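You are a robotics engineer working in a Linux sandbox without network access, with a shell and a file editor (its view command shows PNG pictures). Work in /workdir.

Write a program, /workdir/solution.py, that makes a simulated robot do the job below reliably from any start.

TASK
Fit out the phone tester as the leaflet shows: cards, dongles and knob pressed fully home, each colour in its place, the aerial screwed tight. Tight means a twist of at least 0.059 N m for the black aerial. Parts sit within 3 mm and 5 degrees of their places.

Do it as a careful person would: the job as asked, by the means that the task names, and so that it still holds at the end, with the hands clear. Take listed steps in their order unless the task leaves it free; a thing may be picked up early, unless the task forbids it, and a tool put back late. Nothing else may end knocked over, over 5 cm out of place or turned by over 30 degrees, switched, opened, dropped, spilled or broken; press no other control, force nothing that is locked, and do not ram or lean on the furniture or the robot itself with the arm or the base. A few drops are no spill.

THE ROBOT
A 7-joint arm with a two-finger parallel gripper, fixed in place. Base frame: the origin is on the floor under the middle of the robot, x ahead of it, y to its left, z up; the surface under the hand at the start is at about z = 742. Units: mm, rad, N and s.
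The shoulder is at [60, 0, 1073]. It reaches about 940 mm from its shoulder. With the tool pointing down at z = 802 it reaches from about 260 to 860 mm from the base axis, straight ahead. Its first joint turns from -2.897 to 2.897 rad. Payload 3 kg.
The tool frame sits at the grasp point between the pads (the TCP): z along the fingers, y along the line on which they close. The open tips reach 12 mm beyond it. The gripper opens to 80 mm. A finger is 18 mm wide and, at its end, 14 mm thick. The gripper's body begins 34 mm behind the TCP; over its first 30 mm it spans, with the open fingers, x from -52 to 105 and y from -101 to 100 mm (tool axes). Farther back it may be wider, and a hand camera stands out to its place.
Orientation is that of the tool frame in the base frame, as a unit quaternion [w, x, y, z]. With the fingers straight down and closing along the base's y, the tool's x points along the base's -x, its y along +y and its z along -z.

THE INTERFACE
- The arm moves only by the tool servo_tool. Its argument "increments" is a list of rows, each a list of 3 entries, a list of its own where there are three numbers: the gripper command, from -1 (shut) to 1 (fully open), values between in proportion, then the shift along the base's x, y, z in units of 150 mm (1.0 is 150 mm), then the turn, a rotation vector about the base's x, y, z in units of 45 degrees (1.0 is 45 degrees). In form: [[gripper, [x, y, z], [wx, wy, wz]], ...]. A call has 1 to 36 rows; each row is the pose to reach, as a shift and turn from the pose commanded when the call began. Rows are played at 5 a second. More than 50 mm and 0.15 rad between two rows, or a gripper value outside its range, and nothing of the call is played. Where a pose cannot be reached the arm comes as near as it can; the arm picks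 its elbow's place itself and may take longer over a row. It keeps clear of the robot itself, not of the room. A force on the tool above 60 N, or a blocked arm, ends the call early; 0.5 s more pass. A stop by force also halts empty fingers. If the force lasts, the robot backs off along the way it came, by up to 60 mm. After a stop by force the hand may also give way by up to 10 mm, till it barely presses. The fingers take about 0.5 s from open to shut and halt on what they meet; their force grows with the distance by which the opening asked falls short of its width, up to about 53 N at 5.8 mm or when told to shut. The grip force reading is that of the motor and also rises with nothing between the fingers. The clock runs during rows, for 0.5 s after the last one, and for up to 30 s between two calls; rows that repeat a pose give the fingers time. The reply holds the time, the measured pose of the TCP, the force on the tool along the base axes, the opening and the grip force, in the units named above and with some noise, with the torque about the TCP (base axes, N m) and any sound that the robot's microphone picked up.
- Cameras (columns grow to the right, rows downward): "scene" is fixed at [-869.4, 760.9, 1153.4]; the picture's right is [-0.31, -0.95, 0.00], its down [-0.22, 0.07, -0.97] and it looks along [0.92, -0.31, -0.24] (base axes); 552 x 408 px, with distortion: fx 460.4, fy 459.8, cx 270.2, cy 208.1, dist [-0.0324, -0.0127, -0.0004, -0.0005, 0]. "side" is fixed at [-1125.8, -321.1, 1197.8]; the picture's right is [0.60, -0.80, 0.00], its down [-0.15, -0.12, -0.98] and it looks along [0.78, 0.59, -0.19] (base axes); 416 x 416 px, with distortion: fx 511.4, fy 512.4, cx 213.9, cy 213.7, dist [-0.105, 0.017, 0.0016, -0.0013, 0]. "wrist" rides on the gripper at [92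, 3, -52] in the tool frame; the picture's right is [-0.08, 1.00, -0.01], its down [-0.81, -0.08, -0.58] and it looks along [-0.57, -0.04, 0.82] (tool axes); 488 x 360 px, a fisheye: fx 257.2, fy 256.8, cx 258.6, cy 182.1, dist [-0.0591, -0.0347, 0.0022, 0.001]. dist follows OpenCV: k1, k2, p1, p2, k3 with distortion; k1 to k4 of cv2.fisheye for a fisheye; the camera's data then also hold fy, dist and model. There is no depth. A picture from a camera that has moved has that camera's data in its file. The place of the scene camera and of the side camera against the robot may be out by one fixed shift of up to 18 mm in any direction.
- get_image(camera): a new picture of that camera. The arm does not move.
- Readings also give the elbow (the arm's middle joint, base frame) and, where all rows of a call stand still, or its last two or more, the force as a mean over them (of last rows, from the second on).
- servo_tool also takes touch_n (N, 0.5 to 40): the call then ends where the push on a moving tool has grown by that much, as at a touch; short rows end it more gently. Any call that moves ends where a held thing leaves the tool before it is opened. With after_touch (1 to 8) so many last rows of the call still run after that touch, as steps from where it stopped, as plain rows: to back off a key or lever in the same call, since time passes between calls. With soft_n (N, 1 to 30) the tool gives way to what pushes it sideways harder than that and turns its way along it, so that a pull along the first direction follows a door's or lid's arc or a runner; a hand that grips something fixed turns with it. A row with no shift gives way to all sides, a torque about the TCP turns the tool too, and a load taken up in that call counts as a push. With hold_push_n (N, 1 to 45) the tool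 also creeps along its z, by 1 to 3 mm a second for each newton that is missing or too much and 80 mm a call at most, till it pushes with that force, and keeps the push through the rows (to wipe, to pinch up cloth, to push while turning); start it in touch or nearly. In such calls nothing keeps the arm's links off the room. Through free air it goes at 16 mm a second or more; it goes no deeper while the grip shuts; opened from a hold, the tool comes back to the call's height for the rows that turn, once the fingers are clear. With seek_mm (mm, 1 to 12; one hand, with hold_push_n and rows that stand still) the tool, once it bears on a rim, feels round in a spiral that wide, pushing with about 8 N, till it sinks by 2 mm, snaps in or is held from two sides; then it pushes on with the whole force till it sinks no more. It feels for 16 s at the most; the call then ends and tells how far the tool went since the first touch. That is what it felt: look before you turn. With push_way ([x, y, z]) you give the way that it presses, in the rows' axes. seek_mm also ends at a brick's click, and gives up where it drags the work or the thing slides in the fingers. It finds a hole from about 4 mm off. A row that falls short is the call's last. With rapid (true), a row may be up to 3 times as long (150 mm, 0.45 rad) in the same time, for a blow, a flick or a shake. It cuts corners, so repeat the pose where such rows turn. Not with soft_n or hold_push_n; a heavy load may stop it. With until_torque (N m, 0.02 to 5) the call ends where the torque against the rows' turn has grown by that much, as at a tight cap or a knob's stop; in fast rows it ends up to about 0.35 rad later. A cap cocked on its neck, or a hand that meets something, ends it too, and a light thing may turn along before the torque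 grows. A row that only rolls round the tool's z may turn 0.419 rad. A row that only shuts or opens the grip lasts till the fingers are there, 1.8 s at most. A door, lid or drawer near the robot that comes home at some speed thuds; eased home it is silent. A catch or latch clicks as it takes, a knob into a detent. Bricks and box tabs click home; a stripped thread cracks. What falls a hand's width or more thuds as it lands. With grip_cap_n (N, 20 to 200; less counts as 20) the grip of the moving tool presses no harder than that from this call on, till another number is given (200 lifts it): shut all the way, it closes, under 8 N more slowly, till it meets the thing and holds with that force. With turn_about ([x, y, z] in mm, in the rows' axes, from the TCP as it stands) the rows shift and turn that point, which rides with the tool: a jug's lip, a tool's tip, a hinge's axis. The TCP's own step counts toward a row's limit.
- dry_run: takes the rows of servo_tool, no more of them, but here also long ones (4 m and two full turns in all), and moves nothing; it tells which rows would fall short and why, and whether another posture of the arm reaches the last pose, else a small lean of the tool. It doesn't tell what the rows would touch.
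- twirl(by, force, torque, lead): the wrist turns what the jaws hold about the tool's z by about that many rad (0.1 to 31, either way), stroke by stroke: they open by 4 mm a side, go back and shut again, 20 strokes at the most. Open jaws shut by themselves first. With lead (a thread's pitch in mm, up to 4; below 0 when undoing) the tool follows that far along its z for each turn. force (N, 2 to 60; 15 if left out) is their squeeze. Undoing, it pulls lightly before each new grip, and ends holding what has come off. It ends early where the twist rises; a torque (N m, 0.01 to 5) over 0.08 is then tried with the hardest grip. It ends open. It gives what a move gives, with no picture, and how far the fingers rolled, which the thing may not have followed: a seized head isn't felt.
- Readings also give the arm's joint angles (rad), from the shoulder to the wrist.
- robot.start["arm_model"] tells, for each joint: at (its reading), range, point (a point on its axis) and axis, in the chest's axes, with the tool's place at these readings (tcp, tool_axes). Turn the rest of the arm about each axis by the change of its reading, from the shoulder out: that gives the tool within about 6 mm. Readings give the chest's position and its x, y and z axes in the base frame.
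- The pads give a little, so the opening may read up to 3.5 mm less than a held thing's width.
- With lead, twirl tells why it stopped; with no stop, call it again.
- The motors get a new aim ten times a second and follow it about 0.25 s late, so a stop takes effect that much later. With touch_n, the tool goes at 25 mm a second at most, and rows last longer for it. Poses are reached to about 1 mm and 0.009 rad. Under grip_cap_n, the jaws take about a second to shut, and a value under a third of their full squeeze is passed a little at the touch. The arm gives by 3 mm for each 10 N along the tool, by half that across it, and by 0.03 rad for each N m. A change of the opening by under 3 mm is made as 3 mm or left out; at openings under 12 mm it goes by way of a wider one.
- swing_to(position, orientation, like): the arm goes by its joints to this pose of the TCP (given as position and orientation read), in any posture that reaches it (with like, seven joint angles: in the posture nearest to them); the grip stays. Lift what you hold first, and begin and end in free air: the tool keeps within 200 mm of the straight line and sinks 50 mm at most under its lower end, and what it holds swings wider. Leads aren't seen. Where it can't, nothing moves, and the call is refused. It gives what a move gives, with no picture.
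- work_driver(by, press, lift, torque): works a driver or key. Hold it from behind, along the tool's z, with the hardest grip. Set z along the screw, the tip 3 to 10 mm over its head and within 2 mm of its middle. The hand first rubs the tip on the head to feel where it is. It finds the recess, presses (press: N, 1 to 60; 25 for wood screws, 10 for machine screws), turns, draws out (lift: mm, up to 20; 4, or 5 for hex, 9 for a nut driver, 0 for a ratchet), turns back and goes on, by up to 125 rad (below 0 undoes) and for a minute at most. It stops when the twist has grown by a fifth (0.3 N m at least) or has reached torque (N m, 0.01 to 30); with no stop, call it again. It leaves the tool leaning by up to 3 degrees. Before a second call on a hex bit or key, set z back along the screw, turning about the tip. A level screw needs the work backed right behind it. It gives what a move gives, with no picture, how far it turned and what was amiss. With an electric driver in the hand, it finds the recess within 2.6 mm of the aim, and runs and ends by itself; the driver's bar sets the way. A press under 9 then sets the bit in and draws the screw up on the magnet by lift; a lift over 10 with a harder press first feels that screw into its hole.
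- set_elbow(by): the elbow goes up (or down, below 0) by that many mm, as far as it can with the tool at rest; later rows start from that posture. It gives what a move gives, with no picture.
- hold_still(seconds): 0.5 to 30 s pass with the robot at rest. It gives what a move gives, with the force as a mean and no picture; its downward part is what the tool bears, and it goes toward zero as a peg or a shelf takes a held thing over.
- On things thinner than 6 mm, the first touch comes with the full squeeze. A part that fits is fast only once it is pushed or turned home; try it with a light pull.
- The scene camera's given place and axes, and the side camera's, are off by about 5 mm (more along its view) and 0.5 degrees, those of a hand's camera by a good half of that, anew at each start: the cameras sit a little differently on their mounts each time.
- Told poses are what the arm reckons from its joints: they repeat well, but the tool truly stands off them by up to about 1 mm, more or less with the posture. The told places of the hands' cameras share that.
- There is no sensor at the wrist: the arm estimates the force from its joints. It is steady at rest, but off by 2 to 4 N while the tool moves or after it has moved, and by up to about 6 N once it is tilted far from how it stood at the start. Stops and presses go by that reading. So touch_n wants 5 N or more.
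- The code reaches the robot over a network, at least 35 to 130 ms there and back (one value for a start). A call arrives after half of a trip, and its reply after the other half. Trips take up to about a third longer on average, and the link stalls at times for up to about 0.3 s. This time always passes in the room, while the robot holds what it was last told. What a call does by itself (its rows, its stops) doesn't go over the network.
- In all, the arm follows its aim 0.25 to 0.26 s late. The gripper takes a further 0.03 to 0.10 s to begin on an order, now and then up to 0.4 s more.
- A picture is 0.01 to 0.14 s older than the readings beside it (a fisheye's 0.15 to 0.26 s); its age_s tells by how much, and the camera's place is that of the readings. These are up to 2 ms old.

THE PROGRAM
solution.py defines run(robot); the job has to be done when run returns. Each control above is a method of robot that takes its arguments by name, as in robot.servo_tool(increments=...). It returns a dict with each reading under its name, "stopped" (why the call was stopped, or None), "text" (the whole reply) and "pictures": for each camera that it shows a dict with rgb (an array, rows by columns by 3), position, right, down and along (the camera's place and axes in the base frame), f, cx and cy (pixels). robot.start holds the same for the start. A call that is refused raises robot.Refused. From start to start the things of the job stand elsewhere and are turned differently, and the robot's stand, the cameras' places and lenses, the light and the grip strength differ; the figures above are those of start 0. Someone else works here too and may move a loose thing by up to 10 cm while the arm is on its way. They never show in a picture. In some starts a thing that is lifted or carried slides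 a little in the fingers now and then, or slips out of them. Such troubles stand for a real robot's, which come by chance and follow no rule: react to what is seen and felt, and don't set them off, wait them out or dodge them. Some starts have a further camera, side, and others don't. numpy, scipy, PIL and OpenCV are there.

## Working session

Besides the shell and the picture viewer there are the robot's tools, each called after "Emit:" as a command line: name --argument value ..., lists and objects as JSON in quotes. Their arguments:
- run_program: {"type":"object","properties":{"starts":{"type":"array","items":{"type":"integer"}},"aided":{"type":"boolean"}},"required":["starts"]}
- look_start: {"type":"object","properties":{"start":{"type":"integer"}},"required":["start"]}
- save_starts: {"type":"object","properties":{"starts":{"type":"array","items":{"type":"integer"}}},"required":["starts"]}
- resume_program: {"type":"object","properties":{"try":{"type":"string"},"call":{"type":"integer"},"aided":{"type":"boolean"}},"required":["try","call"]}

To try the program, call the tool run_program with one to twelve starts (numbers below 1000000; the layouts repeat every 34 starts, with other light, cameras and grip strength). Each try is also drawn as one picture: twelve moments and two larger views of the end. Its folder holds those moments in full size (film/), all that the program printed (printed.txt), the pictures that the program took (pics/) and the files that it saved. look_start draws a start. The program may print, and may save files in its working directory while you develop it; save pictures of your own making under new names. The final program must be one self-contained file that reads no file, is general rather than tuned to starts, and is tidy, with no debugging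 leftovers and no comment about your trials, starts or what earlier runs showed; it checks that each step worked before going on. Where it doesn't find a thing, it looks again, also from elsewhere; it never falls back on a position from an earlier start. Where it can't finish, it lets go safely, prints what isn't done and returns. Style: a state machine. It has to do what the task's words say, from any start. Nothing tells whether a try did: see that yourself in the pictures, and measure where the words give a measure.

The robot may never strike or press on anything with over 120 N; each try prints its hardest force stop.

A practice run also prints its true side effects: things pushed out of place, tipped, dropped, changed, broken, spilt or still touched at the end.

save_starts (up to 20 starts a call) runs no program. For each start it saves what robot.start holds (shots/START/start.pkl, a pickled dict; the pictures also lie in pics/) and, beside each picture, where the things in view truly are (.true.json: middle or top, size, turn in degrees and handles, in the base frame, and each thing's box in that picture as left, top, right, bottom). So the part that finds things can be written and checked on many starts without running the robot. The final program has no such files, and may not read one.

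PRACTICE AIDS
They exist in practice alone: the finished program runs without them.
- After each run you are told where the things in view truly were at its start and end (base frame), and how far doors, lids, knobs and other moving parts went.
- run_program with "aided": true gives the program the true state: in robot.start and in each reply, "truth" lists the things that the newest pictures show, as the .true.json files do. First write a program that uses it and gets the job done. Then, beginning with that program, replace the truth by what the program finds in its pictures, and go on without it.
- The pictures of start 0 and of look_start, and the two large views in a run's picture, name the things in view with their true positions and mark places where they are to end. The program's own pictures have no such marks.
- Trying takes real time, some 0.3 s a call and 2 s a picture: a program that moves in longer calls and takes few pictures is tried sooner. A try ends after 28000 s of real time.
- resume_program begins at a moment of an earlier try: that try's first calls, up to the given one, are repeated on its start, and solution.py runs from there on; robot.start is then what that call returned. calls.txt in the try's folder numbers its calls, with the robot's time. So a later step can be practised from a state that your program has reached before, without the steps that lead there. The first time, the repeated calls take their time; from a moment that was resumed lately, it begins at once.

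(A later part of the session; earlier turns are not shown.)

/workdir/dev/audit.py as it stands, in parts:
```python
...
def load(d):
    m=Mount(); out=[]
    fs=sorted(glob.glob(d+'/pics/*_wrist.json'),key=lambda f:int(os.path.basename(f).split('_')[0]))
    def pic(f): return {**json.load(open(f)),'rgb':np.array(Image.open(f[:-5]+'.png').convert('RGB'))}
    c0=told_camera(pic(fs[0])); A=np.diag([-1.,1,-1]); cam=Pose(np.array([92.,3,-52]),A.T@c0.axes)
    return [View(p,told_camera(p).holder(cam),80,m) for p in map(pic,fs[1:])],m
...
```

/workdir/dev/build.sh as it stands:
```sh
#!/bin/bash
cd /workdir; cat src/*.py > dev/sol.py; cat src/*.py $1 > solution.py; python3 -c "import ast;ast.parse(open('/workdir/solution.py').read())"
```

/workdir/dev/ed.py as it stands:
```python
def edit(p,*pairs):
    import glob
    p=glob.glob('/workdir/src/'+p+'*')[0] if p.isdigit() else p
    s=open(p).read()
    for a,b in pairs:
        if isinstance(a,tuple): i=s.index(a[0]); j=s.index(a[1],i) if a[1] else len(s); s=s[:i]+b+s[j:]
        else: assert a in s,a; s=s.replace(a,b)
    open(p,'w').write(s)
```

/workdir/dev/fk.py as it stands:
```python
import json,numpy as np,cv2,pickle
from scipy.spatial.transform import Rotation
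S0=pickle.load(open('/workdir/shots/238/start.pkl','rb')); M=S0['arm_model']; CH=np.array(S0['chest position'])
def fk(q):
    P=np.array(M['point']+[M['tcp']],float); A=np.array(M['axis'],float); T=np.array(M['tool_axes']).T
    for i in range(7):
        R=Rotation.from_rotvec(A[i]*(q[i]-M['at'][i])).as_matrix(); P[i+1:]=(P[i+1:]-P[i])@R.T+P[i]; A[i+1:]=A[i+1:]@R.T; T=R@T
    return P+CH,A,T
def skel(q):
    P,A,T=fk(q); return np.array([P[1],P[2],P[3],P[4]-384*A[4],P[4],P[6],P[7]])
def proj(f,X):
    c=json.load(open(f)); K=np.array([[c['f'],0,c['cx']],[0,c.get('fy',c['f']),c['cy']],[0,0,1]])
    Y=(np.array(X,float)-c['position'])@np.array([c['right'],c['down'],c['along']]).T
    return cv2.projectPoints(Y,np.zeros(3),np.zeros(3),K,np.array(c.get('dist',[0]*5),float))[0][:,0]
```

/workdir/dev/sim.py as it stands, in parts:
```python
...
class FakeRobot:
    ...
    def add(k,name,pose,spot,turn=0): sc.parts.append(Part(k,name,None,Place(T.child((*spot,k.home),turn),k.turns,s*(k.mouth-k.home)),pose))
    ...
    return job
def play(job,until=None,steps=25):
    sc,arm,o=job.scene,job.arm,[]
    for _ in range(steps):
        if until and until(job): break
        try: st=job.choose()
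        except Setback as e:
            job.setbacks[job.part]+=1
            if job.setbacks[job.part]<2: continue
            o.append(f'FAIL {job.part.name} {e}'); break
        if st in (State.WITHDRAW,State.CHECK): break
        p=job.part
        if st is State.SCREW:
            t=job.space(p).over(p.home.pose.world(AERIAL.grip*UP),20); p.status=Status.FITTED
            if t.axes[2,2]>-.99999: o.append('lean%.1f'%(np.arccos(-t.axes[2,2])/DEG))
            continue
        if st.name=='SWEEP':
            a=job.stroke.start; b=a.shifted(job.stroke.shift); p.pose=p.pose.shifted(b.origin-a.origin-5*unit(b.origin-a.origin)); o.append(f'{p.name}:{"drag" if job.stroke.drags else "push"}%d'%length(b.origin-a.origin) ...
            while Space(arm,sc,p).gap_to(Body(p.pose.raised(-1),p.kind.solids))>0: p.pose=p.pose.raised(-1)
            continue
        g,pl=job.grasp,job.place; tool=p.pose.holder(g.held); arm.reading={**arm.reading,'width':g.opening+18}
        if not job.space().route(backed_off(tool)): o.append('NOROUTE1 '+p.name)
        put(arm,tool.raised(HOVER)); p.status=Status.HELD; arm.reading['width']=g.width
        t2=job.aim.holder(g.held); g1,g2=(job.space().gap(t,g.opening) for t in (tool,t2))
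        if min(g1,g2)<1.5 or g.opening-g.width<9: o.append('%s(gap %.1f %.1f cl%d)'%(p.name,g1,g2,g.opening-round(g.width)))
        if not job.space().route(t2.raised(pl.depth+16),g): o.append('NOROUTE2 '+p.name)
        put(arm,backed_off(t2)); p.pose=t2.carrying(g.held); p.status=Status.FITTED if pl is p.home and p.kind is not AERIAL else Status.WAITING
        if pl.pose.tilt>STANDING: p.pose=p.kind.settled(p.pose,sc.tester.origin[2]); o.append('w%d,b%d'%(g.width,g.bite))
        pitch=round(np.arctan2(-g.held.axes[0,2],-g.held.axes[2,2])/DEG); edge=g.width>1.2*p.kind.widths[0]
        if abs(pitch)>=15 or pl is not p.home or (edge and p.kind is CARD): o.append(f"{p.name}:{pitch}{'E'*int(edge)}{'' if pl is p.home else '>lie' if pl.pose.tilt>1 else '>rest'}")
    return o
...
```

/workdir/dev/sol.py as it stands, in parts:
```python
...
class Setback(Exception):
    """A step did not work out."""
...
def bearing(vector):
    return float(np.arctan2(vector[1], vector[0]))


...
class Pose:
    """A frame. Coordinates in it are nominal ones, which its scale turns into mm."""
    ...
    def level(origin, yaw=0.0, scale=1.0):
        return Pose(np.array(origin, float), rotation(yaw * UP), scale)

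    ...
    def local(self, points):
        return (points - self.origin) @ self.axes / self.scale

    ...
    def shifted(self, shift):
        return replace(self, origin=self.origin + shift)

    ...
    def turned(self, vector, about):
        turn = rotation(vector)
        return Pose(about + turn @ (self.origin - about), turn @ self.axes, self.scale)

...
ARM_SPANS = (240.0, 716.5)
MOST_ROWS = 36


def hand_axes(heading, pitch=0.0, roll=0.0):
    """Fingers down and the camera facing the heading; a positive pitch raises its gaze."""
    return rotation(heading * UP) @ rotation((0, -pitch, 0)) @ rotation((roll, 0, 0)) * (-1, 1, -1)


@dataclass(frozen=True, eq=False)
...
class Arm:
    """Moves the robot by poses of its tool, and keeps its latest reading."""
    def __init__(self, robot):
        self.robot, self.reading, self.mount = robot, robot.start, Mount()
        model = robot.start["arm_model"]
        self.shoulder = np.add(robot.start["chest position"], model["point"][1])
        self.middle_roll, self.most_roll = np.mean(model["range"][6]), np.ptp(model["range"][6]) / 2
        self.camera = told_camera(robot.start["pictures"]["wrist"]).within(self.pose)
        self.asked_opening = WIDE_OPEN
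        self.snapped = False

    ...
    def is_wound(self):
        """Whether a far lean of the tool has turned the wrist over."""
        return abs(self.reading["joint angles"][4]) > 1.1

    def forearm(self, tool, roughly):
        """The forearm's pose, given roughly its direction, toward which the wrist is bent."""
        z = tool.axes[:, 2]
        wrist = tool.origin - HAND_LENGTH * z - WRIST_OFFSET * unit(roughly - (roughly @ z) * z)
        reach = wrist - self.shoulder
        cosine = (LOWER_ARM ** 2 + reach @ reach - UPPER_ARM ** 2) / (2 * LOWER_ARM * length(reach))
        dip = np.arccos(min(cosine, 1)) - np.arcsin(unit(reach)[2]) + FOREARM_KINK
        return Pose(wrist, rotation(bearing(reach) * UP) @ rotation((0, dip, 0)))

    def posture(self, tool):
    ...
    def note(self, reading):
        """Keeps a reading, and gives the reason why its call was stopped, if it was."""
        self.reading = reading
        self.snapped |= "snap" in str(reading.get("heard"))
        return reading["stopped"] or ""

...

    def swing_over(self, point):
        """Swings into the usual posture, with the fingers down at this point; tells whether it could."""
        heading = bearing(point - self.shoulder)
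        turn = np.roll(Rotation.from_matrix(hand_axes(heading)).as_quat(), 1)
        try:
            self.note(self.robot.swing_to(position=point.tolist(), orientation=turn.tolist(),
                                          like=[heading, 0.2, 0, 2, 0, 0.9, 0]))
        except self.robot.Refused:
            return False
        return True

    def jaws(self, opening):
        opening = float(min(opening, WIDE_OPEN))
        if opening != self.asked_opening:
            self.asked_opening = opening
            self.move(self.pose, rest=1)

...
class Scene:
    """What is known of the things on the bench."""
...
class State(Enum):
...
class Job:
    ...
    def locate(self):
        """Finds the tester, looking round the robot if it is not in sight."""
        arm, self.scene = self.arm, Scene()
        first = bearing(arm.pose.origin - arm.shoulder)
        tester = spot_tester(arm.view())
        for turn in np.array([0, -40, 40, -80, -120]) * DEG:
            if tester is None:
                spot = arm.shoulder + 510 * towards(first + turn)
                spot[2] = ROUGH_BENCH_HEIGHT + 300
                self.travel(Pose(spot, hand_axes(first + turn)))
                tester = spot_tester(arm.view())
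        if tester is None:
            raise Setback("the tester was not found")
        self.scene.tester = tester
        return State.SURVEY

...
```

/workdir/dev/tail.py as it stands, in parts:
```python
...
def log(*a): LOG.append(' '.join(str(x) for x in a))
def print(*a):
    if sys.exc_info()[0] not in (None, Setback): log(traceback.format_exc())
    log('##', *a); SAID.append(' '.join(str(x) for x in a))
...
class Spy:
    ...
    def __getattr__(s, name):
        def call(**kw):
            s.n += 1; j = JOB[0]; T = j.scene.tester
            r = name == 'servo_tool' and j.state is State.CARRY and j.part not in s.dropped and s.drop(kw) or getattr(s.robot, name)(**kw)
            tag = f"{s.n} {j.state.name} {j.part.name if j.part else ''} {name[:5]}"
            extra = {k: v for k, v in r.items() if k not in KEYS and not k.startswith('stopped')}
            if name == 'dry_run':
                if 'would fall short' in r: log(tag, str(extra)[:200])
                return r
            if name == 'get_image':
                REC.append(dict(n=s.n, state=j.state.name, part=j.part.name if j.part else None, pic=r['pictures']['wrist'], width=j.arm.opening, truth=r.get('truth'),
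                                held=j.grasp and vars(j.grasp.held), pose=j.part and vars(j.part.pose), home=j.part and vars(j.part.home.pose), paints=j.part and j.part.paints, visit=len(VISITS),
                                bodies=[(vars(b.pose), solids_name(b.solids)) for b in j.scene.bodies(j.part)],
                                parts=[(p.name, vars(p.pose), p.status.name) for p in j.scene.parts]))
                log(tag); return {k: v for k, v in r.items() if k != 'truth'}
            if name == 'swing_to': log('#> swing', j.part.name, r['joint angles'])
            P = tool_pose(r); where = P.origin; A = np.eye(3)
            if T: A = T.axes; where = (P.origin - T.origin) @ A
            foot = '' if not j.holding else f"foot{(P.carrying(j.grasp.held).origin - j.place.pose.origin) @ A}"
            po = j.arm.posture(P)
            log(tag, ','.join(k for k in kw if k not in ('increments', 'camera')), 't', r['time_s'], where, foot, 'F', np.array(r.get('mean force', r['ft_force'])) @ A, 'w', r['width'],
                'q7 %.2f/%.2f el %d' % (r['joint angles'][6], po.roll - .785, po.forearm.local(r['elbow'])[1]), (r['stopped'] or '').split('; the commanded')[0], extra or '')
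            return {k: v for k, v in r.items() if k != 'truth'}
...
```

Emit:
save_starts --starts '[1020,1054,1088,1122,1156,1190,1224,1258,1292,1326,1028,1062,1096,1130,1164,1198,1232,1266,1300,1334]'

```text
shots/1020: start.pkl, pics/000_scene.true.json, pics/000_wrist.true.json, pics/000_side.true.json
shots/1054: start.pkl, pics/000_scene.true.json, pics/000_wrist.true.json, pics/000_side.true.json
shots/1088: start.pkl, pics/000_scene.true.json, pics/000_wrist.true.json, pics/000_side.true.json
shots/1122: start.pkl, pics/000_scene.true.json, pics/000_wrist.true.json, pics/000_side.true.json
shots/1156: start.pkl, pics/000_scene.true.json, pics/000_wrist.true.json, pics/000_side.true.json
shots/1190: start.pkl, pics/000_scene.true.json, pics/000_wrist.true.json, pics/000_side.true.json
shots/1224: start.pkl, pics/000_scene.true.json, pics/000_wrist.true.json, pics/000_side.true.json
shots/1258: start.pkl, pics/000_scene.true.json, pics/000_wrist.true.json, pics/000_side.true.json
shots/1292: start.pkl, pics/000_scene.true.json, pics/000_wrist.true.json, pics/000_side.true.json
shots/1326: start.pkl, pics/000_scene.true.json, pics/000_wrist.true.json, pics/000_side.true.json
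shots/1028: start.pkl, pics/000_scene.true.json, pics/000_wrist.true.json, pics/000_side.true.json
shots/1062: start.pkl, pics/000_scene.true.json, pics/000_wrist.true.json, pics/000_side.true.json
shots/1096: start.pkl, pics/000_scene.true.json, pics/000_wrist.true.json, pics/000_side.true.json
shots/1130: start.pkl, pics/000_scene.true.json, pics/000_wrist.true.json, pics/000_side.true.json
shots/1164: start.pkl, pics/000_scene.true.json, pics/000_wrist.true.json, pics/000_side.true.json
shots/1198: start.pkl, pics/000_scene.true.json, pics/000_wrist.true.json, pics/000_side.true.json
shots/1232: start.pkl, pics/000_scene.true.json, pics/000_wrist.true.json, pics/000_side.true.json
shots/1266: start.pkl, pics/000_scene.true.json, pics/000_wrist.true.json, pics/000_side.true.json
shots/1300: start.pkl, pics/000_scene.true.json, pics/000_wrist.true.json, pics/000_side.true.json
shots/1334: start.pkl, pics/000_scene.true.json, pics/000_wrist.true.json, pics/000_side.true.json
```

Emit:
save_starts --starts '[1050,1084,1118,1152,1186,1220,1254,1288,1322,1356,1038,1072,1106,1140,1174,1208,1242,1276,1310,1344]'

```text
shots/1050: start.pkl, pics/000_scene.true.json, pics/000_wrist.true.json, pics/000_side.true.json
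shots/1084: start.pkl, pics/000_scene.true.json, pics/000_wrist.true.json, pics/000_side.true.json
shots/1118: start.pkl, pics/000_scene.true.json, pics/000_wrist.true.json, pics/000_side.true.json
shots/1152: start.pkl, pics/000_scene.true.json, pics/000_wrist.true.json, pics/000_side.true.json
shots/1186: start.pkl, pics/000_scene.true.json, pics/000_wrist.true.json, pics/000_side.true.json
shots/1220: start.pkl, pics/000_scene.true.json, pics/000_wrist.true.json, pics/000_side.true.json
shots/1254: start.pkl, pics/000_scene.true.json, pics/000_wrist.true.json, pics/000_side.true.json
shots/1288: start.pkl, pics/000_scene.true.json, pics/000_wrist.true.json, pics/000_side.true.json
shots/1322: start.pkl, pics/000_scene.true.json, pics/000_wrist.true.json, pics/000_side.true.json
shots/1356: start.pkl, pics/000_scene.true.json, pics/000_wrist.true.json, pics/000_side.true.json
shots/1038: start.pkl, pics/000_scene.true.json, pics/000_wrist.true.json, pics/000_side.true.json
shots/1072: start.pkl, pics/000_scene.true.json, pics/000_wrist.true.json, pics/000_side.true.json
shots/1106: start.pkl, pics/000_scene.true.json, pics/000_wrist.true.json, pics/000_side.true.json
shots/1140: start.pkl, pics/000_scene.true.json, pics/000_wrist.true.json, pics/000_side.true.json
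shots/1174: start.pkl, pics/000_scene.true.json, pics/000_wrist.true.json, pics/000_side.true.json
shots/1208: start.pkl, pics/000_scene.true.json, pics/000_wrist.true.json, pics/000_side.true.json
shots/1242: start.pkl, pics/000_scene.true.json, pics/000_wrist.true.json, pics/000_side.true.json
shots/1276: start.pkl, pics/000_scene.true.json, pics/000_wrist.true.json, pics/000_side.true.json
shots/1310: start.pkl, pics/000_scene.true.json, pics/000_wrist.true.json, pics/000_side.true.json
shots/1344: start.pkl, pics/000_scene.true.json, pics/000_wrist.true.json, pics/000_side.true.json
```

Emit:
save_starts --starts '[1045,1079,1113,1147,1181,1215,1249,1283,1317,1351,1026,1060,1094,1128,1162,1196,1230,1264,1298,1332]'

```text
shots/1045: start.pkl, pics/000_scene.true.json, pics/000_wrist.true.json, pics/000_side.true.json
shots/1079: start.pkl, pics/000_scene.true.json, pics/000_wrist.true.json, pics/000_side.true.json
shots/1113: start.pkl, pics/000_scene.true.json, pics/000_wrist.true.json, pics/000_side.true.json
shots/1147: start.pkl, pics/000_scene.true.json, pics/000_wrist.true.json, pics/000_side.true.json
shots/1181: start.pkl, pics/000_scene.true.json, pics/000_wrist.true.json, pics/000_side.true.json
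shots/1215: start.pkl, pics/000_scene.true.json, pics/000_wrist.true.json, pics/000_side.true.json
shots/1249: start.pkl, pics/000_scene.true.json, pics/000_wrist.true.json, pics/000_side.true.json
shots/1283: start.pkl, pics/000_scene.true.json, pics/000_wrist.true.json, pics/000_side.true.json
shots/1317: start.pkl, pics/000_scene.true.json, pics/000_wrist.true.json, pics/000_side.true.json
shots/1351: start.pkl, pics/000_scene.true.json, pics/000_wrist.true.json, pics/000_side.true.json
shots/1026: start.pkl, pics/000_scene.true.json, pics/000_wrist.true.json, pics/000_side.true.json
shots/1060: start.pkl, pics/000_scene.true.json, pics/000_wrist.true.json, pics/000_side.true.json
shots/1094: start.pkl, pics/000_scene.true.json, pics/000_wrist.true.json, pics/000_side.true.json
shots/1128: start.pkl, pics/000_scene.true.json, pics/000_wrist.true.json, pics/000_side.true.json
shots/1162: start.pkl, pics/000_scene.true.json, pics/000_wrist.true.json, pics/000_side.true.json
shots/1196: start.pkl, pics/000_scene.true.json, pics/000_wrist.true.json, pics/000_side.true.json
shots/1230: start.pkl, pics/000_scene.true.json, pics/000_wrist.true.json, pics/000_side.true.json
shots/1264: start.pkl, pics/000_scene.true.json, pics/000_wrist.true.json, pics/000_side.true.json
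shots/1298: start.pkl, pics/000_scene.true.json, pics/000_wrist.true.json, pics/000_side.true.json
shots/1332: start.pkl, pics/000_scene.true.json, pics/000_wrist.true.json, pics/000_side.true.json
```

Emit:
save_starts --starts '[1033,1067,1101,1135,1169,1203,1237,1271,1305,1339,1390,1424,1458,1492,1526,1560,1594,1628,1662,1696]'

```text
shots/1033: start.pkl, pics/000_scene.true.json, pics/000_wrist.true.json, pics/000_side.true.json
shots/1067: start.pkl, pics/000_scene.true.json, pics/000_wrist.true.json, pics/000_side.true.json
shots/1101: start.pkl, pics/000_scene.true.json, pics/000_wrist.true.json, pics/000_side.true.json
shots/1135: start.pkl, pics/000_scene.true.json, pics/000_wrist.true.json, pics/000_side.true.json
shots/1169: start.pkl, pics/000_scene.true.json, pics/000_wrist.true.json, pics/000_side.true.json
shots/1203: start.pkl, pics/000_scene.true.json, pics/000_wrist.true.json, pics/000_side.true.json
shots/1237: start.pkl, pics/000_scene.true.json, pics/000_wrist.true.json, pics/000_side.true.json
shots/1271: start.pkl, pics/000_scene.true.json, pics/000_wrist.true.json, pics/000_side.true.json
shots/1305: start.pkl, pics/000_scene.true.json, pics/000_wrist.true.json, pics/000_side.true.json
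shots/1339: start.pkl, pics/000_scene.true.json, pics/000_wrist.true.json, pics/000_side.true.json
shots/1390: start.pkl, pics/000_scene.true.json, pics/000_wrist.true.json, pics/000_side.true.json
shots/1424: start.pkl, pics/000_scene.true.json, pics/000_wrist.true.json, pics/000_side.true.json
shots/1458: start.pkl, pics/000_scene.true.json, pics/000_wrist.true.json, pics/000_side.true.json
shots/1492: start.pkl, pics/000_scene.true.json, pics/000_wrist.true.json, pics/000_side.true.json
shots/1526: start.pkl, pics/000_scene.true.json, pics/000_wrist.true.json, pics/000_side.true.json
shots/1560: start.pkl, pics/000_scene.true.json, pics/000_wrist.true.json, pics/000_side.true.json
shots/1594: start.pkl, pics/000_scene.true.json, pics/000_wrist.true.json, pics/000_side.true.json
shots/1628: start.pkl, pics/000_scene.true.json, pics/000_wrist.true.json, pics/000_side.true.json
shots/1662: start.pkl, pics/000_scene.true.json, pics/000_wrist.true.json, pics/000_side.true.json
shots/1696: start.pkl, pics/000_scene.true.json, pics/000_wrist.true.json, pics/000_side.true.json
```

```bash
cd /workdir/dev && cat > t90.py <<'E'
from fk import *
import glob
rows=[]
for f in glob.glob('/workdir/shots/*/start.pkl'):
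    s=pickle.load(open(f,'rb')); p=s['position']; q=s['joint angles']; k=skel(q)
    b=np.degrees(np.arctan2(p[1],p[0]-60)); d=(k[4]-k[3])[:2]; d/=np.hypot(*d); m=np.array([-170,160])-k[3][:2]
    rows.append((round(d[0]*m[1]-d[1]*m[0]),f.split('/')[-2],int(b),int(np.hypot(p[1],p[0]-60)),int(p[2]),np.round(q,2).tolist(),s['orientation']))
print(len(rows),'min radius',min(r[3] for r in rows),'z',min(r[4] for r in rows),max(r[4] for r in rows),'bearing',min(r[2] for r in rows),max(r[2] for r in rows))
for r in sorted(rows):
    if r[2]>104 or r[0]<110: print(*r)
E
python3 t90.py
```

```text
120 min radius 347 z 985 1109 bearing -60 121
-118 21 -60 487 1015 [-1.0, -0.11, -0.06, 2.35, -0.01, 0.9, -1.05] [0.0, -0.001, 1.0, 0.0]
13 34 121 432 1102 [0.97, -0.73, 0.97, 2.35, 0.6, 1.32, 1.63] [0.0, 0.001, 1.0, 0.0]
31 1332 121 438 1105 [1.09, -0.6, 0.9, 2.33, 0.48, 1.25, 1.72] [0.0, -0.001, 1.0, 0.0]
33 238 115 399 1059 [0.9, -0.83, 0.98, 2.5, 0.7, 1.27, 1.44] [-0.001, 0.003, 1.0, -0.001]
120 1310 106 470 1070 [0.99, -0.33, 0.8, 2.32, 0.27, 1.07, 1.64] [0.0, 0.0, 1.0, 0.0]
125 1128 117 510 1015 [1.61, -0.05, 0.44, 2.27, 0.03, 0.91, 2.03] [0.0, 0.0, 1.0, 0.001]
129 1220 117 510 1071 [1.99, -0.11, 0.06, 2.2, 0.01, 1.06, 2.04] [0.0, 0.0, 1.0, 0.0]
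129 1258 117 509 1080 [1.98, -0.12, 0.06, 2.18, 0.01, 1.08, 2.04] [0.0, 0.0, 1.0, 0.0]
130 1492 108 456 1038 [1.24, -0.29, 0.62, 2.42, 0.2, 0.97, 1.73] [0.0, 0.0, 1.0, 0.0]
131 212 116 508 998 [1.58, -0.03, 0.45, 2.3, 0.02, 0.87, 2.02] [0.0, 0.0, 1.0, 0.0]
133 18 115 472 1049 [1.84, -0.2, 0.17, 2.35, 0.04, 0.99, 1.98] [0.0, 0.0, 1.0, 0.0]
133 24 116 508 1095 [1.92, -0.14, 0.11, 2.16, 0.02, 1.12, 2.02] [0.0, 0.001, 1.0, 0.0]
134 1026 106 423 1027 [1.3, -0.37, 0.55, 2.53, 0.24, 0.95, 1.68] [0.0, 0.0, 1.0, 0.0]
134 1300 107 463 1049 [1.25, -0.28, 0.6, 2.38, 0.18, 1.0, 1.73] [0.0, -0.001, 1.0, 0.0]
135 1101 114 489 1061 [1.72, -0.17, 0.26, 2.28, 0.05, 1.02, 1.95] [-0.001, 0.0, 1.0, 0.002]
135 1215 107 508 1100 [1.06, -0.2, 0.78, 2.15, 0.15, 1.14, 1.77] [0.0, 0.0, 1.0, 0.0]
137 1339 108 425 1050 [1.45, -0.38, 0.42, 2.49, 0.18, 1.0, 1.74] [-0.001, 0.0, 1.0, 0.001]
140 1334 114 524 1035 [1.56, -0.03, 0.43, 2.2, 0.02, 0.97, 1.98] [0.0, -0.001, 1.0, 0.0]
141 0 114 522 999 [1.99, 0.01, 0.02, 2.25, 0.0, 0.88, 2.01] [0.0, 0.0, 1.0, 0.0]
142 1292 106 405 1100 [1.42, -0.5, 0.39, 2.46, 0.2, 1.16, 1.69] [0.0, 0.0, 1.0, 0.0]
145 1079 110 412 1027 [1.7, -0.36, 0.22, 2.57, 0.1, 0.93, 1.85] [0.0, -0.001, 1.0, 0.0]
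153 1174 110 559 1033 [2.17, 0.07, -0.24, 2.08, 0.02, 0.99, 1.92] [0.0, -0.001, 1.0, -0.001]
```

```bash
cd /workdir/dev && cat > t91.py <<'E'
from fk import *
def spheres(q):
    P,A,T=fk(q); k=skel(q); out=[]
    def seg(a,b,r): out.extend((a+(b-a)*t,r) for t in np.linspace(0,1,8))
    seg(k[0],k[1],65); seg(k[2]-60*A[3],k[2]+60*A[3],60); seg(k[3],k[3]+150*A[4],60)
    seg(k[3]+180*A[4]+70*A[5],k[4]+95*A[5],35); seg(k[4]-10*A[5],k[4]+80*A[5],48); seg(k[5]-160*A[6],k[5],48)
    z=T[:,2]; seg(k[6]-70*z-75*T[:,1],k[6]-70*z+75*T[:,1],38); seg(k[6]-60*z+92*T[:,0],k[6]-100*z,25); seg(k[6]-45*T[:,1],k[6]+45*T[:,1],15)
    return np.array([o[0] for o in out]),np.array([o[1] for o in out])
def clear(q):
    C,R=spheres(q); d=np.hypot(*(C[:,:2]-(-170,160)).T)
    pole=np.hypot(np.maximum(d-25,0),np.maximum(C[:,2]-1600,0))-R
    head=np.hypot(np.maximum(d-110,0),np.maximum(abs(C[:,2]-1580)-55,0))-R
    return pole.min(),head.min(),(np.hypot(*(C[:,:2]-(60,0)).T)+R).max(),(C[:,2]+R).max()
def check(W):
    for a,b in zip(W,W[1:]):
        qs=np.linspace(a,b,21); c=np.array([clear(q) for q in qs]); p=np.array([skel(q)[-1] for q in qs]); u=p[-1]-p[0]; u/=np.linalg.norm(u)
        dev=np.linalg.norm(np.cross(p-p[0],u),axis=1).max()
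        print('pole',c[:4,0].round(),c[:,0].min().round(),'head',c[:,1].min().round(),'r',c[:,2].max().round(),'z',c[:,3].max().round(),'dev',dev.round(),'sink',(min(p[0,2],p[-1,2])-p[:,2].min()).round(),p[-1].round())
if __name__=='__main__':
    W=[[1.7,-.7,1.1,1.9,.5,1.7,1.5],[1.9,-.2,1.2,.7,0,1.3,0],[1.3,-.3,0,.7,0,1.3,0],[1.3,-.5,0,1.7,0,1.6,0],[1.3,-.1,0,2.2,0,1.04,0]]
    for n in (238,34,1332): check([pickle.load(open(f'/workdir/shots/{n}/start.pkl','rb'))['joint angles'],W[0]])
    check(W)
E
python3 t91.py; sed -n '/^class Pose/,/^class Edges/p' ../src/10_geometry.py; cat ../src/00_head.py
```

```text
pole [-12.  -1.  12.  20.] -12.0 head 106.0 r 583.0 z 1509.0 dev 81.0 sink 0.0 [-407.  -14. 1204.]
pole [ 8. 19. 29. 23.] 8.0 head 92.0 r 583.0 z 1509.0 dev 65.0 sink 0.0 [-407.  -14. 1204.]
pole [-12.   2.  15.  28.] -12.0 head 71.0 r 583.0 z 1509.0 dev 64.0 sink 0.0 [-407.  -14. 1204.]
pole [190. 190. 190. 190.] 148.0 head 115.0 r 634.0 z 1889.0 dev 95.0 sink 0.0 [-388. -107. 1752.]
pole [148. 148. 149. 151.] 104.0 head 39.0 r 489.0 z 1927.0 dev 173.0 sink 0.0 [ 134.  265. 1846.]
pole [146. 148. 149. 146.] 126.0 head 39.0 r 425.0 z 1927.0 dev 52.0 sink 0.0 [ 167.  386. 1441.]
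pole [129. 130. 132. 134.] 124.0 head 44.0 r 560.0 z 1733.0 dev 41.0 sink 0.0 [ 197.  493. 1066.]
class Pose:
    """A frame. Coordinates in it are nominal ones, which its scale turns into mm."""
    origin: np.ndarray
    axes: np.ndarray
    scale: float = 1.0

    @staticmethod
    def level(origin, yaw=0.0, scale=1.0):
        return Pose(np.array(origin, float), rotation(yaw * UP), scale)

    @property
    def yaw(self):
        return bearing(self.axes[:, 0])

    @property
    def tilt(self):
        return np.arccos(np.clip(self.axes[2, 2], -1, 1))

    def world(self, points):
        return self.origin + self.scale * np.asarray(points, float) @ self.axes.T

    def local(self, points):
        return (points - self.origin) @ self.axes / self.scale

    def child(self, offset=(0, 0, 0), yaw=0.0):
        return Pose(self.world(offset), self.axes @ rotation(yaw * UP), self.scale)

    def shifted(self, shift):
        return replace(self, origin=self.origin + shift)

    def raised(self, height):
        return self.shifted(height * UP)

    def turned(self, vector, about):
        turn = rotation(vector)
        return Pose(about + turn @ (self.origin - about), turn @ self.axes, self.scale)

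    def nudged(self, step):
        """Moved by (shift, rotation vector, growth), all in its own axes."""
        return Pose(self.origin + self.axes @ step[:3], self.axes @ rotation(step[3:6]),
                    self.scale * (1 + step[6]))

    def carrying(self, inner):
        """The pose of something that is given in this frame."""
        return Pose(self.origin + self.axes @ inner.origin, self.axes @ inner.axes, inner.scale)

    def holder(self, inner):
        """The frame within which this pose is inner."""
        axes = self.axes @ inner.axes.T
        return Pose(self.origin - axes @ inner.origin, axes)

    def within(self, outer):
        """This pose, given in another frame."""
        return Pose((self.origin - outer.origin) @ outer.axes, outer.axes.T @ self.axes, self.scale)


@dataclass(frozen=True, eq=False)
class Edges:
"""Fits out the phone tester as its leaflet shows: cards, dongles, knob, aerial.

Everything is found with the wrist camera, by fitting the outlines of simple solids to the
pictures. A state machine (class Job, at the end) takes the parts one by one, and checks each
step by sight, force, depth or sound. Units: mm, rad, N and s.
"""
import copy
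import itertools
from collections import Counter
from dataclasses import dataclass, field, replace
from enum import Enum, auto
from functools import lru_cache
from typing import Callable

import cv2
import numpy as np
from scipy.ndimage import gaussian_filter
from scipy.optimize import linear_sum_assignment
from scipy.spatial import ConvexHull
from scipy.spatial.transform import Rotation

UP = np.array([0.0, 0.0, 1.0])
QUARTER = np.pi / 2
DEG = np.pi / 180


class Setback(Exception):
    """A step did not work out."""
```

```bash
cd /workdir/dev && python3 - <<'E'
from ed import edit
edit('50',('''MOST_ROWS = 36
''','''MOST_ROWS = 36

# The robot's own mast, and joint angles that lead from behind it, over the shoulder, to the front.
MAST = (-170.0, 160.0, 0.0)
ROUND_THE_MAST = ((1.7, -0.7, 1.1, 1.9, 0.5, 1.7, 1.5), (1.9, -0.3, 1.2, 0.7, 0, 1.3, 0),
                  (1.3, -0.35, 0, 0.7, 0, 1.3, 0), (1.3, -0.5, 0, 1.7, 0, 1.6, 0),
                  (1.3, -0.1, 0, 2.2, 0, 1.04, 0))
'''),
('''        model = robot.start["arm_model"]
        self.shoulder = np.add(robot.start["chest position"], model["point"][1])
        self.middle_roll, self.most_roll = np.mean(model["range"][6]), np.ptp(model["range"][6]) / 2
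''','''        self.model, self.chest = robot.start["arm_model"], np.array(robot.start["chest position"])
        self.shoulder, rolls = self.chest + self.model["point"][1], self.model["range"][6]
        self.middle_roll, self.most_roll = np.mean(rolls), np.ptp(rolls) / 2
'''),
(('        """Whether a far lean','    def forearm'),'''        """Whether a far lean of the tool has turned the wrist over, or the arm is at its limits."""
        return abs(self.reading["joint angles"][4]) > 1.1 or self.posture(self.pose).slack <= -1

    @property
    def is_behind_mast(self):
        elbow = np.array(self.reading["elbow"])
        ahead, left, _ = Pose.level(elbow, bearing(self.pose.origin - elbow)).local(MAST)
        return ahead > 0 and left < 90

    def pose_at(self, joints):
        model = self.model
        pose = Pose(np.array(model["tcp"]), np.transpose(model["tool_axes"]))
        for turn, axis, point in list(zip(np.subtract(joints, model["at"]), model["axis"], model["point"]))[::-1]:
            pose = pose.turned(turn * np.array(axis), np.array(point))
        return pose.shifted(self.chest)

'''.replace('''        for turn, axis, point in list(zip(np.subtract(joints, model["at"]), model["axis"], model["point"]))[::-1]:
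            pose = pose.turned(turn * np.array(axis), np.array(point))
''','''        for turn, point in zip(turns[::-1], np.array(model["point"])[::-1]):
            pose = pose.turned(turn, point)
''').replace('''        pose = Pose(np.array(model["tcp"])''','''        turns = np.subtract(joints, model["at"])[:, None] * model["axis"]
        pose = Pose(np.array(model["tcp"])''')),
(('    def swing_over','    def jaws'),'''    def swing_to(self, pose, joints):
        """Goes by the joints to a pose, in the posture nearest to these angles; tells whether it could."""
        turn = np.roll(Rotation.from_matrix(pose.axes).as_quat(), 1)
        try:
            stopped = self.note(self.robot.swing_to(position=pose.origin.tolist(),
                                                    orientation=turn.tolist(), like=list(joints)))
        except self.robot.Refused:
            return False
        if stopped:
            raise Setback(f"the arm was {stopped}")
        return True

    def swing_over(self, point):
        """Swings into the usual posture, with the fingers down at this point."""
        heading = bearing(point - self.shoulder)
        return self.swing_to(Pose(point, hand_axes(heading)), (heading, 0.2, 0, 2, 0, 0.9, 0))

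    def swing_round_mast(self):
        if not all(self.swing_to(self.pose_at(joints), joints) for joints in ROUND_THE_MAST):
            raise Setback("the arm did not get round the mast")

'''))
edit('70',('''        arm, self.scene = self.arm, Scene()
''','''        arm, self.scene = self.arm, Scene()
        if arm.is_behind_mast:
            arm.swing_round_mast()
'''))
edit('tail.py',("log('#> swing', j.part.name,","log('#> swing', j.part and j.part.name,"))
edit('sim.py',("if st in (State.WITHDRAW,State.CHECK): break","if st is State.CHECK: job.unchecked=None; continue\n        if st is State.WITHDRAW: break"),("steps=25","steps=30"))
E
cd .. && dev/build.sh dev/tail.py && cd dev && python3 - <<'E'
from sim import *
for f in glob.glob('/workdir/shots/*/start.pkl'):
    n=f.split('/')[-2]; a=Arm(FakeRobot(n))
    if a.is_behind_mast or a.is_wound: print(n,a.is_behind_mast,a.is_wound,[a.pose_at(q).origin.round() for q in ROUND_THE_MAST])
print(a.pose_at(ROUND_THE_MAST[-1]).axes.round(2),hand_axes(1.3).round(2))
E
```

```text
1332 True True [array([-407.,  -14., 1204.]), array([-366., -171., 1753.]), array([ 123.,  228., 1859.]), array([ 167.,  387., 1440.]), array([ 197.,  493., 1066.])]
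238 True False [array([-407.,  -14., 1204.]), array([-366., -171., 1753.]), array([ 123.,  228., 1859.]), array([ 167.,  386., 1441.]), array([ 197.,  493., 1066.])]
34 True True [array([-407.,  -14., 1204.]), array([-366., -170., 1753.]), array([ 123.,  228., 1858.]), array([ 167.,  387., 1440.]), array([ 197.,  493., 1066.])]
[[-0.27 -0.96  0.  ]
 [-0.96  0.27  0.  ]
 [-0.    0.   -1.  ]] [[-0.27 -0.96 -0.  ]
 [-0.96  0.27 -0.  ]
 [-0.    0.   -1.  ]]
```

Emit:
run_program --starts '[238,34,1332,1310,1128,1026]' --aided true

```text
start 238: the program ran to its end; ended at 712 s after 361 calls; force stops 1, the hardest at 60 N; side effects: none; picture: runs/051_start238/film.png
truly, at the start (base frame, mm): green test card middle [-6.0, 685.0, 771.0], turned 102.0 degrees; red test card middle [13.0, 593.0, 771.0], turned 102.0 degrees; black test card middle [-16.0, 731.0, 771.0], turned -78.0 degrees; blue test card middle [3.0, 640.0, 771.0], turned 102.0 degrees; yellow dongle middle [356.0, 762.0, 774.0], turned 102.0 degrees; orange dongle middle [346.0, 808.0, 774.0], turned -78.0 degrees; white dongle middle [366.0, 716.0, 774.0], turned 102.0 degrees; purple dongle middle [375.0, 670.0, 774.0], turned -78.0 degrees; black aerial middle [243.0, 592.0, 787.0], turned 12.0 degrees; silver knob middle [25.0, 498.0, 750.0], turned -90.0 degrees
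truly, at the end (base frame, mm): green test card middle [98.0, 736.0, 794.0], turned 12.0 degrees; red test card middle [134.0, 743.0, 794.0], turned 12.0 degrees; black test card middle [170.0, 751.0, 794.0], turned 12.0 degrees; blue test card middle [206.0, 758.0, 794.0], turned 12.0 degrees; yellow dongle middle [112.0, 672.0, 794.0], turned 12.0 degrees; orange dongle middle [148.0, 679.0, 794.0], turned 12.0 degrees; white dongle middle [184.0, 686.0, 794.0], turned 12.0 degrees; purple dongle middle [220.0, 694.0, 794.0], turned -168.0 degrees; black aerial middle [247.0, 773.0, 814.0], turned 124.0 degrees; silver knob middle [261.0, 707.0, 781.0], turned -30.0 degrees; tester leaflet middle [202.0, 1008.0, 885.0], turned 9.0 degrees; duster middle [527.0, 775.0, 763.0], its own corners [[557.0, 792.0, 742.0], [483.0, 850.0, 743.0], [537.0, 849.0, 763.0], [575.0, 681.0, 742.0]], 19% lying open
0 setbacks;  ['The tester is fitted out.']

start 34: the program ran to its end; ended at 783 s after 414 calls; force stops 0; side effects: none; picture: runs/051_start34/film.png
truly, at the start (base frame, mm): green test card middle [-6.0, 685.0, 771.0], turned 102.0 degrees; red test card middle [13.0, 593.0, 771.0], turned 102.0 degrees; black test card middle [-16.0, 731.0, 771.0], turned -78.0 degrees; blue test card middle [3.0, 640.0, 771.0], turned 102.0 degrees; yellow dongle middle [356.0, 762.0, 774.0], turned 102.0 degrees; orange dongle middle [346.0, 808.0, 774.0], turned -78.0 degrees; white dongle middle [366.0, 716.0, 774.0], turned 102.0 degrees; black aerial middle [234.0, 593.0, 787.0], turned 3.0 degrees; silver knob middle [25.0, 498.0, 750.0], turned -90.0 degrees
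truly, at the end (base frame, mm): green test card middle [98.0, 735.0, 794.0], turned 12.0 degrees; red test card middle [134.0, 743.0, 795.0], turned 12.0 degrees; black test card middle [170.0, 750.0, 794.0], turned 12.0 degrees; blue test card middle [206.0, 758.0, 794.0], turned 12.0 degrees; yellow dongle middle [112.0, 672.0, 794.0], turned 12.0 degrees; orange dongle middle [148.0, 679.0, 794.0], turned 12.0 degrees; white dongle middle [184.0, 687.0, 794.0], turned 12.0 degrees; purple dongle middle [220.0, 694.0, 794.0], turned -168.0 degrees; black aerial middle [247.0, 773.0, 814.0], turned 110.0 degrees; silver knob middle [261.0, 707.0, 781.0], turned -30.0 degrees; tester leaflet middle [202.0, 1008.0, 885.0], turned 9.0 degrees; duster middle [527.0, 775.0, 763.0], its own corners [[557.0, 792.0, 742.0], [483.0, 850.0, 743.0], [537.0, 849.0, 763.0], [575.0, 681.0, 742.0]], 19% lying open
0 setbacks;  ['The tester is fitted out.']

start 1332: the program ran to its end; ended at 940 s after 472 calls; force stops 0; side effects: none; picture: runs/051_start1332/film.png
truly, at the start (base frame, mm): green test card middle [26.0, 646.0, 774.0], turned -87.0 degrees; red test card middle [28.0, 599.0, 774.0], turned 93.0 degrees; black test card middle [24.0, 692.0, 774.0], turned 93.0 degrees; blue test card middle [22.0, 740.0, 774.0], turned 93.0 degrees; yellow dongle middle [396.0, 663.0, 777.0], turned 93.0 degrees; orange dongle middle [394.0, 709.0, 777.0], turned 93.0 degrees; white dongle middle [398.0, 616.0, 777.0], turned 93.0 degrees; purple dongle middle [391.0, 756.0, 777.0], turned 93.0 degrees; black aerial middle [252.0, 569.0, 790.0], turned 4.0 degrees; silver knob middle [376.0, 568.0, 753.0], turned 106.0 degrees
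truly, at the end (base frame, mm): green test card middle [135.0, 725.0, 798.0], turned 3.0 degrees; red test card middle [172.0, 727.0, 798.0], turned 3.0 degrees; black test card middle [208.0, 728.0, 798.0], turned 3.0 degrees; blue test card middle [245.0, 730.0, 798.0], turned 3.0 degrees; yellow dongle middle [138.0, 660.0, 797.0], turned 3.0 degrees; orange dongle middle [175.0, 662.0, 798.0], turned 3.0 degrees; white dongle middle [211.0, 663.0, 798.0], turned 3.0 degrees; purple dongle middle [248.0, 665.0, 797.0], turned -178.0 degrees; black aerial middle [288.0, 738.0, 818.0], turned -6.0 degrees; silver knob middle [291.0, 671.0, 784.0], turned -169.0 degrees; tester leaflet middle [230.0, 950.0, 870.0], turned 18.0 degrees; duster middle [565.0, 695.0, 766.0], its own corners [[597.0, 707.0, 746.0], [533.0, 776.0, 747.0], [587.0, 766.0, 766.0], [596.0, 594.0, 746.0]], 19% lying open
0 setbacks;  ['The tester is fitted out.']

start 1310: the program ran to its end; ended at 692 s after 360 calls; force stops 0; side effects: none; picture: runs/051_start1310/film.png
truly, at the start (base frame, mm): green test card middle [102.0, 715.0, 779.0], turned 95.0 degrees; red test card middle [106.0, 668.0, 779.0], turned 95.0 degrees; black test card middle [113.0, 573.0, 779.0], turned -85.0 degrees; blue test card middle [109.0, 621.0, 779.0], turned 95.0 degrees; yellow dongle middle [474.0, 697.0, 782.0], turned 95.0 degrees; orange dongle middle [471.0, 745.0, 782.0], turned 95.0 degrees; white dongle middle [482.0, 602.0, 782.0], turned 95.0 degrees; purple dongle middle [478.0, 650.0, 782.0], turned 95.0 degrees; black aerial middle [341.0, 542.0, 795.0], turned 5.0 degrees; silver knob middle [404.0, 528.0, 758.0], turned -151.0 degrees
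truly, at the end (base frame, mm): green test card middle [215.0, 704.0, 803.0], turned 5.0 degrees; red test card middle [251.0, 707.0, 803.0], turned 5.0 degrees; black test card middle [289.0, 710.0, 803.0], turned 5.0 degrees; blue test card middle [326.0, 713.0, 803.0], turned 5.0 degrees; yellow dongle middle [220.0, 639.0, 803.0], turned 4.0 degrees; orange dongle middle [257.0, 641.0, 803.0], turned -175.0 degrees; white dongle middle [294.0, 644.0, 803.0], turned 4.0 degrees; purple dongle middle [331.0, 647.0, 803.0], turned 4.0 degrees; black aerial middle [369.0, 722.0, 823.0], turned 66.0 degrees; silver knob middle [374.0, 654.0, 789.0], turned -106.0 degrees; tester leaflet middle [336.0, 904.0, 893.0], turned 1.0 degrees; duster middle [646.0, 688.0, 771.0], its own corners [[678.0, 701.0, 751.0], [611.0, 769.0, 751.0], [665.0, 760.0, 771.0], [681.0, 589.0, 751.0]], 19% lying open
2 setbacks;  ['The tester is fitted out.']

start 1128: the program ran to its end; ended at 681 s after 366 calls; force stops 0; side effects: none; picture: runs/051_start1128/film.png
truly, at the start (base frame, mm): green test card middle [26.0, 646.0, 774.0], turned -87.0 degrees; red test card middle [28.0, 599.0, 774.0], turned 93.0 degrees; black test card middle [24.0, 692.0, 774.0], turned 93.0 degrees; blue test card middle [22.0, 740.0, 774.0], turned 93.0 degrees; yellow dongle middle [396.0, 662.0, 777.0], turned 93.0 degrees; orange dongle middle [394.0, 709.0, 777.0], turned 93.0 degrees; white dongle middle [398.0, 615.0, 777.0], turned 93.0 degrees; purple dongle middle [392.0, 756.0, 777.0], turned 93.0 degrees; black aerial middle [252.0, 568.0, 790.0], turned 4.0 degrees; silver knob middle [377.0, 568.0, 753.0], turned 106.0 degrees
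truly, at the end (base frame, mm): green test card middle [136.0, 725.0, 798.0], turned 3.0 degrees; red test card middle [172.0, 727.0, 798.0], turned 3.0 degrees; black test card middle [209.0, 728.0, 798.0], turned 3.0 degrees; blue test card middle [245.0, 730.0, 798.0], turned 3.0 degrees; yellow dongle middle [138.0, 660.0, 797.0], turned 2.0 degrees; orange dongle middle [175.0, 662.0, 798.0], turned 3.0 degrees; white dongle middle [212.0, 663.0, 798.0], turned 2.0 degrees; purple dongle middle [248.0, 665.0, 797.0], turned -177.0 degrees; black aerial middle [288.0, 738.0, 818.0], turned -4.0 degrees; silver knob middle [291.0, 671.0, 784.0], turned -163.0 degrees; tester leaflet middle [230.0, 950.0, 870.0], turned 18.0 degrees; duster middle [565.0, 694.0, 766.0], its own corners [[597.0, 706.0, 746.0], [533.0, 776.0, 747.0], [587.0, 766.0, 766.0], [597.0, 594.0, 746.0]], 19% lying open
0 setbacks;  ['The tester is fitted out.']

start 1026: the program ran to its end; ended at 726 s after 385 calls; force stops 0; side effects: none; picture: runs/051_start1026/film.png
truly, at the start (base frame, mm): green test card middle [26.0, 646.0, 774.0], turned -87.0 degrees; red test card middle [28.0, 599.0, 774.0], turned 93.0 degrees; black test card middle [24.0, 692.0, 774.0], turned 93.0 degrees; blue test card middle [22.0, 740.0, 774.0], turned 93.0 degrees; yellow dongle middle [396.0, 662.0, 777.0], turned 93.0 degrees; orange dongle middle [394.0, 709.0, 777.0], turned 93.0 degrees; white dongle middle [398.0, 615.0, 777.0], turned 93.0 degrees; purple dongle middle [392.0, 756.0, 777.0], turned 93.0 degrees; black aerial middle [252.0, 568.0, 790.0], turned 4.0 degrees; silver knob middle [377.0, 568.0, 753.0], turned 106.0 degrees
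truly, at the end (base frame, mm): green test card middle [135.0, 725.0, 798.0], turned 3.0 degrees; red test card middle [172.0, 727.0, 798.0], turned 3.0 degrees; black test card middle [209.0, 728.0, 798.0], turned 3.0 degrees; blue test card middle [245.0, 730.0, 798.0], turned 3.0 degrees; yellow dongle middle [138.0, 660.0, 797.0], turned 3.0 degrees; orange dongle middle [175.0, 661.0, 797.0], turned 2.0 degrees; white dongle middle [212.0, 663.0, 797.0], turned 3.0 degrees; purple dongle middle [248.0, 664.0, 797.0], turned -177.0 degrees; black aerial middle [288.0, 738.0, 818.0], turned -8.0 degrees; silver knob middle [291.0, 671.0, 784.0], turned -163.0 degrees; tester leaflet middle [230.0, 950.0, 870.0], turned 18.0 degrees; duster middle [565.0, 694.0, 766.0], its own corners [[597.0, 706.0, 746.0], [533.0, 776.0, 747.0], [587.0, 766.0, 766.0], [597.0, 594.0, 746.0]], 19% lying open
1 setbacks;  ['The tester is fitted out.']
```

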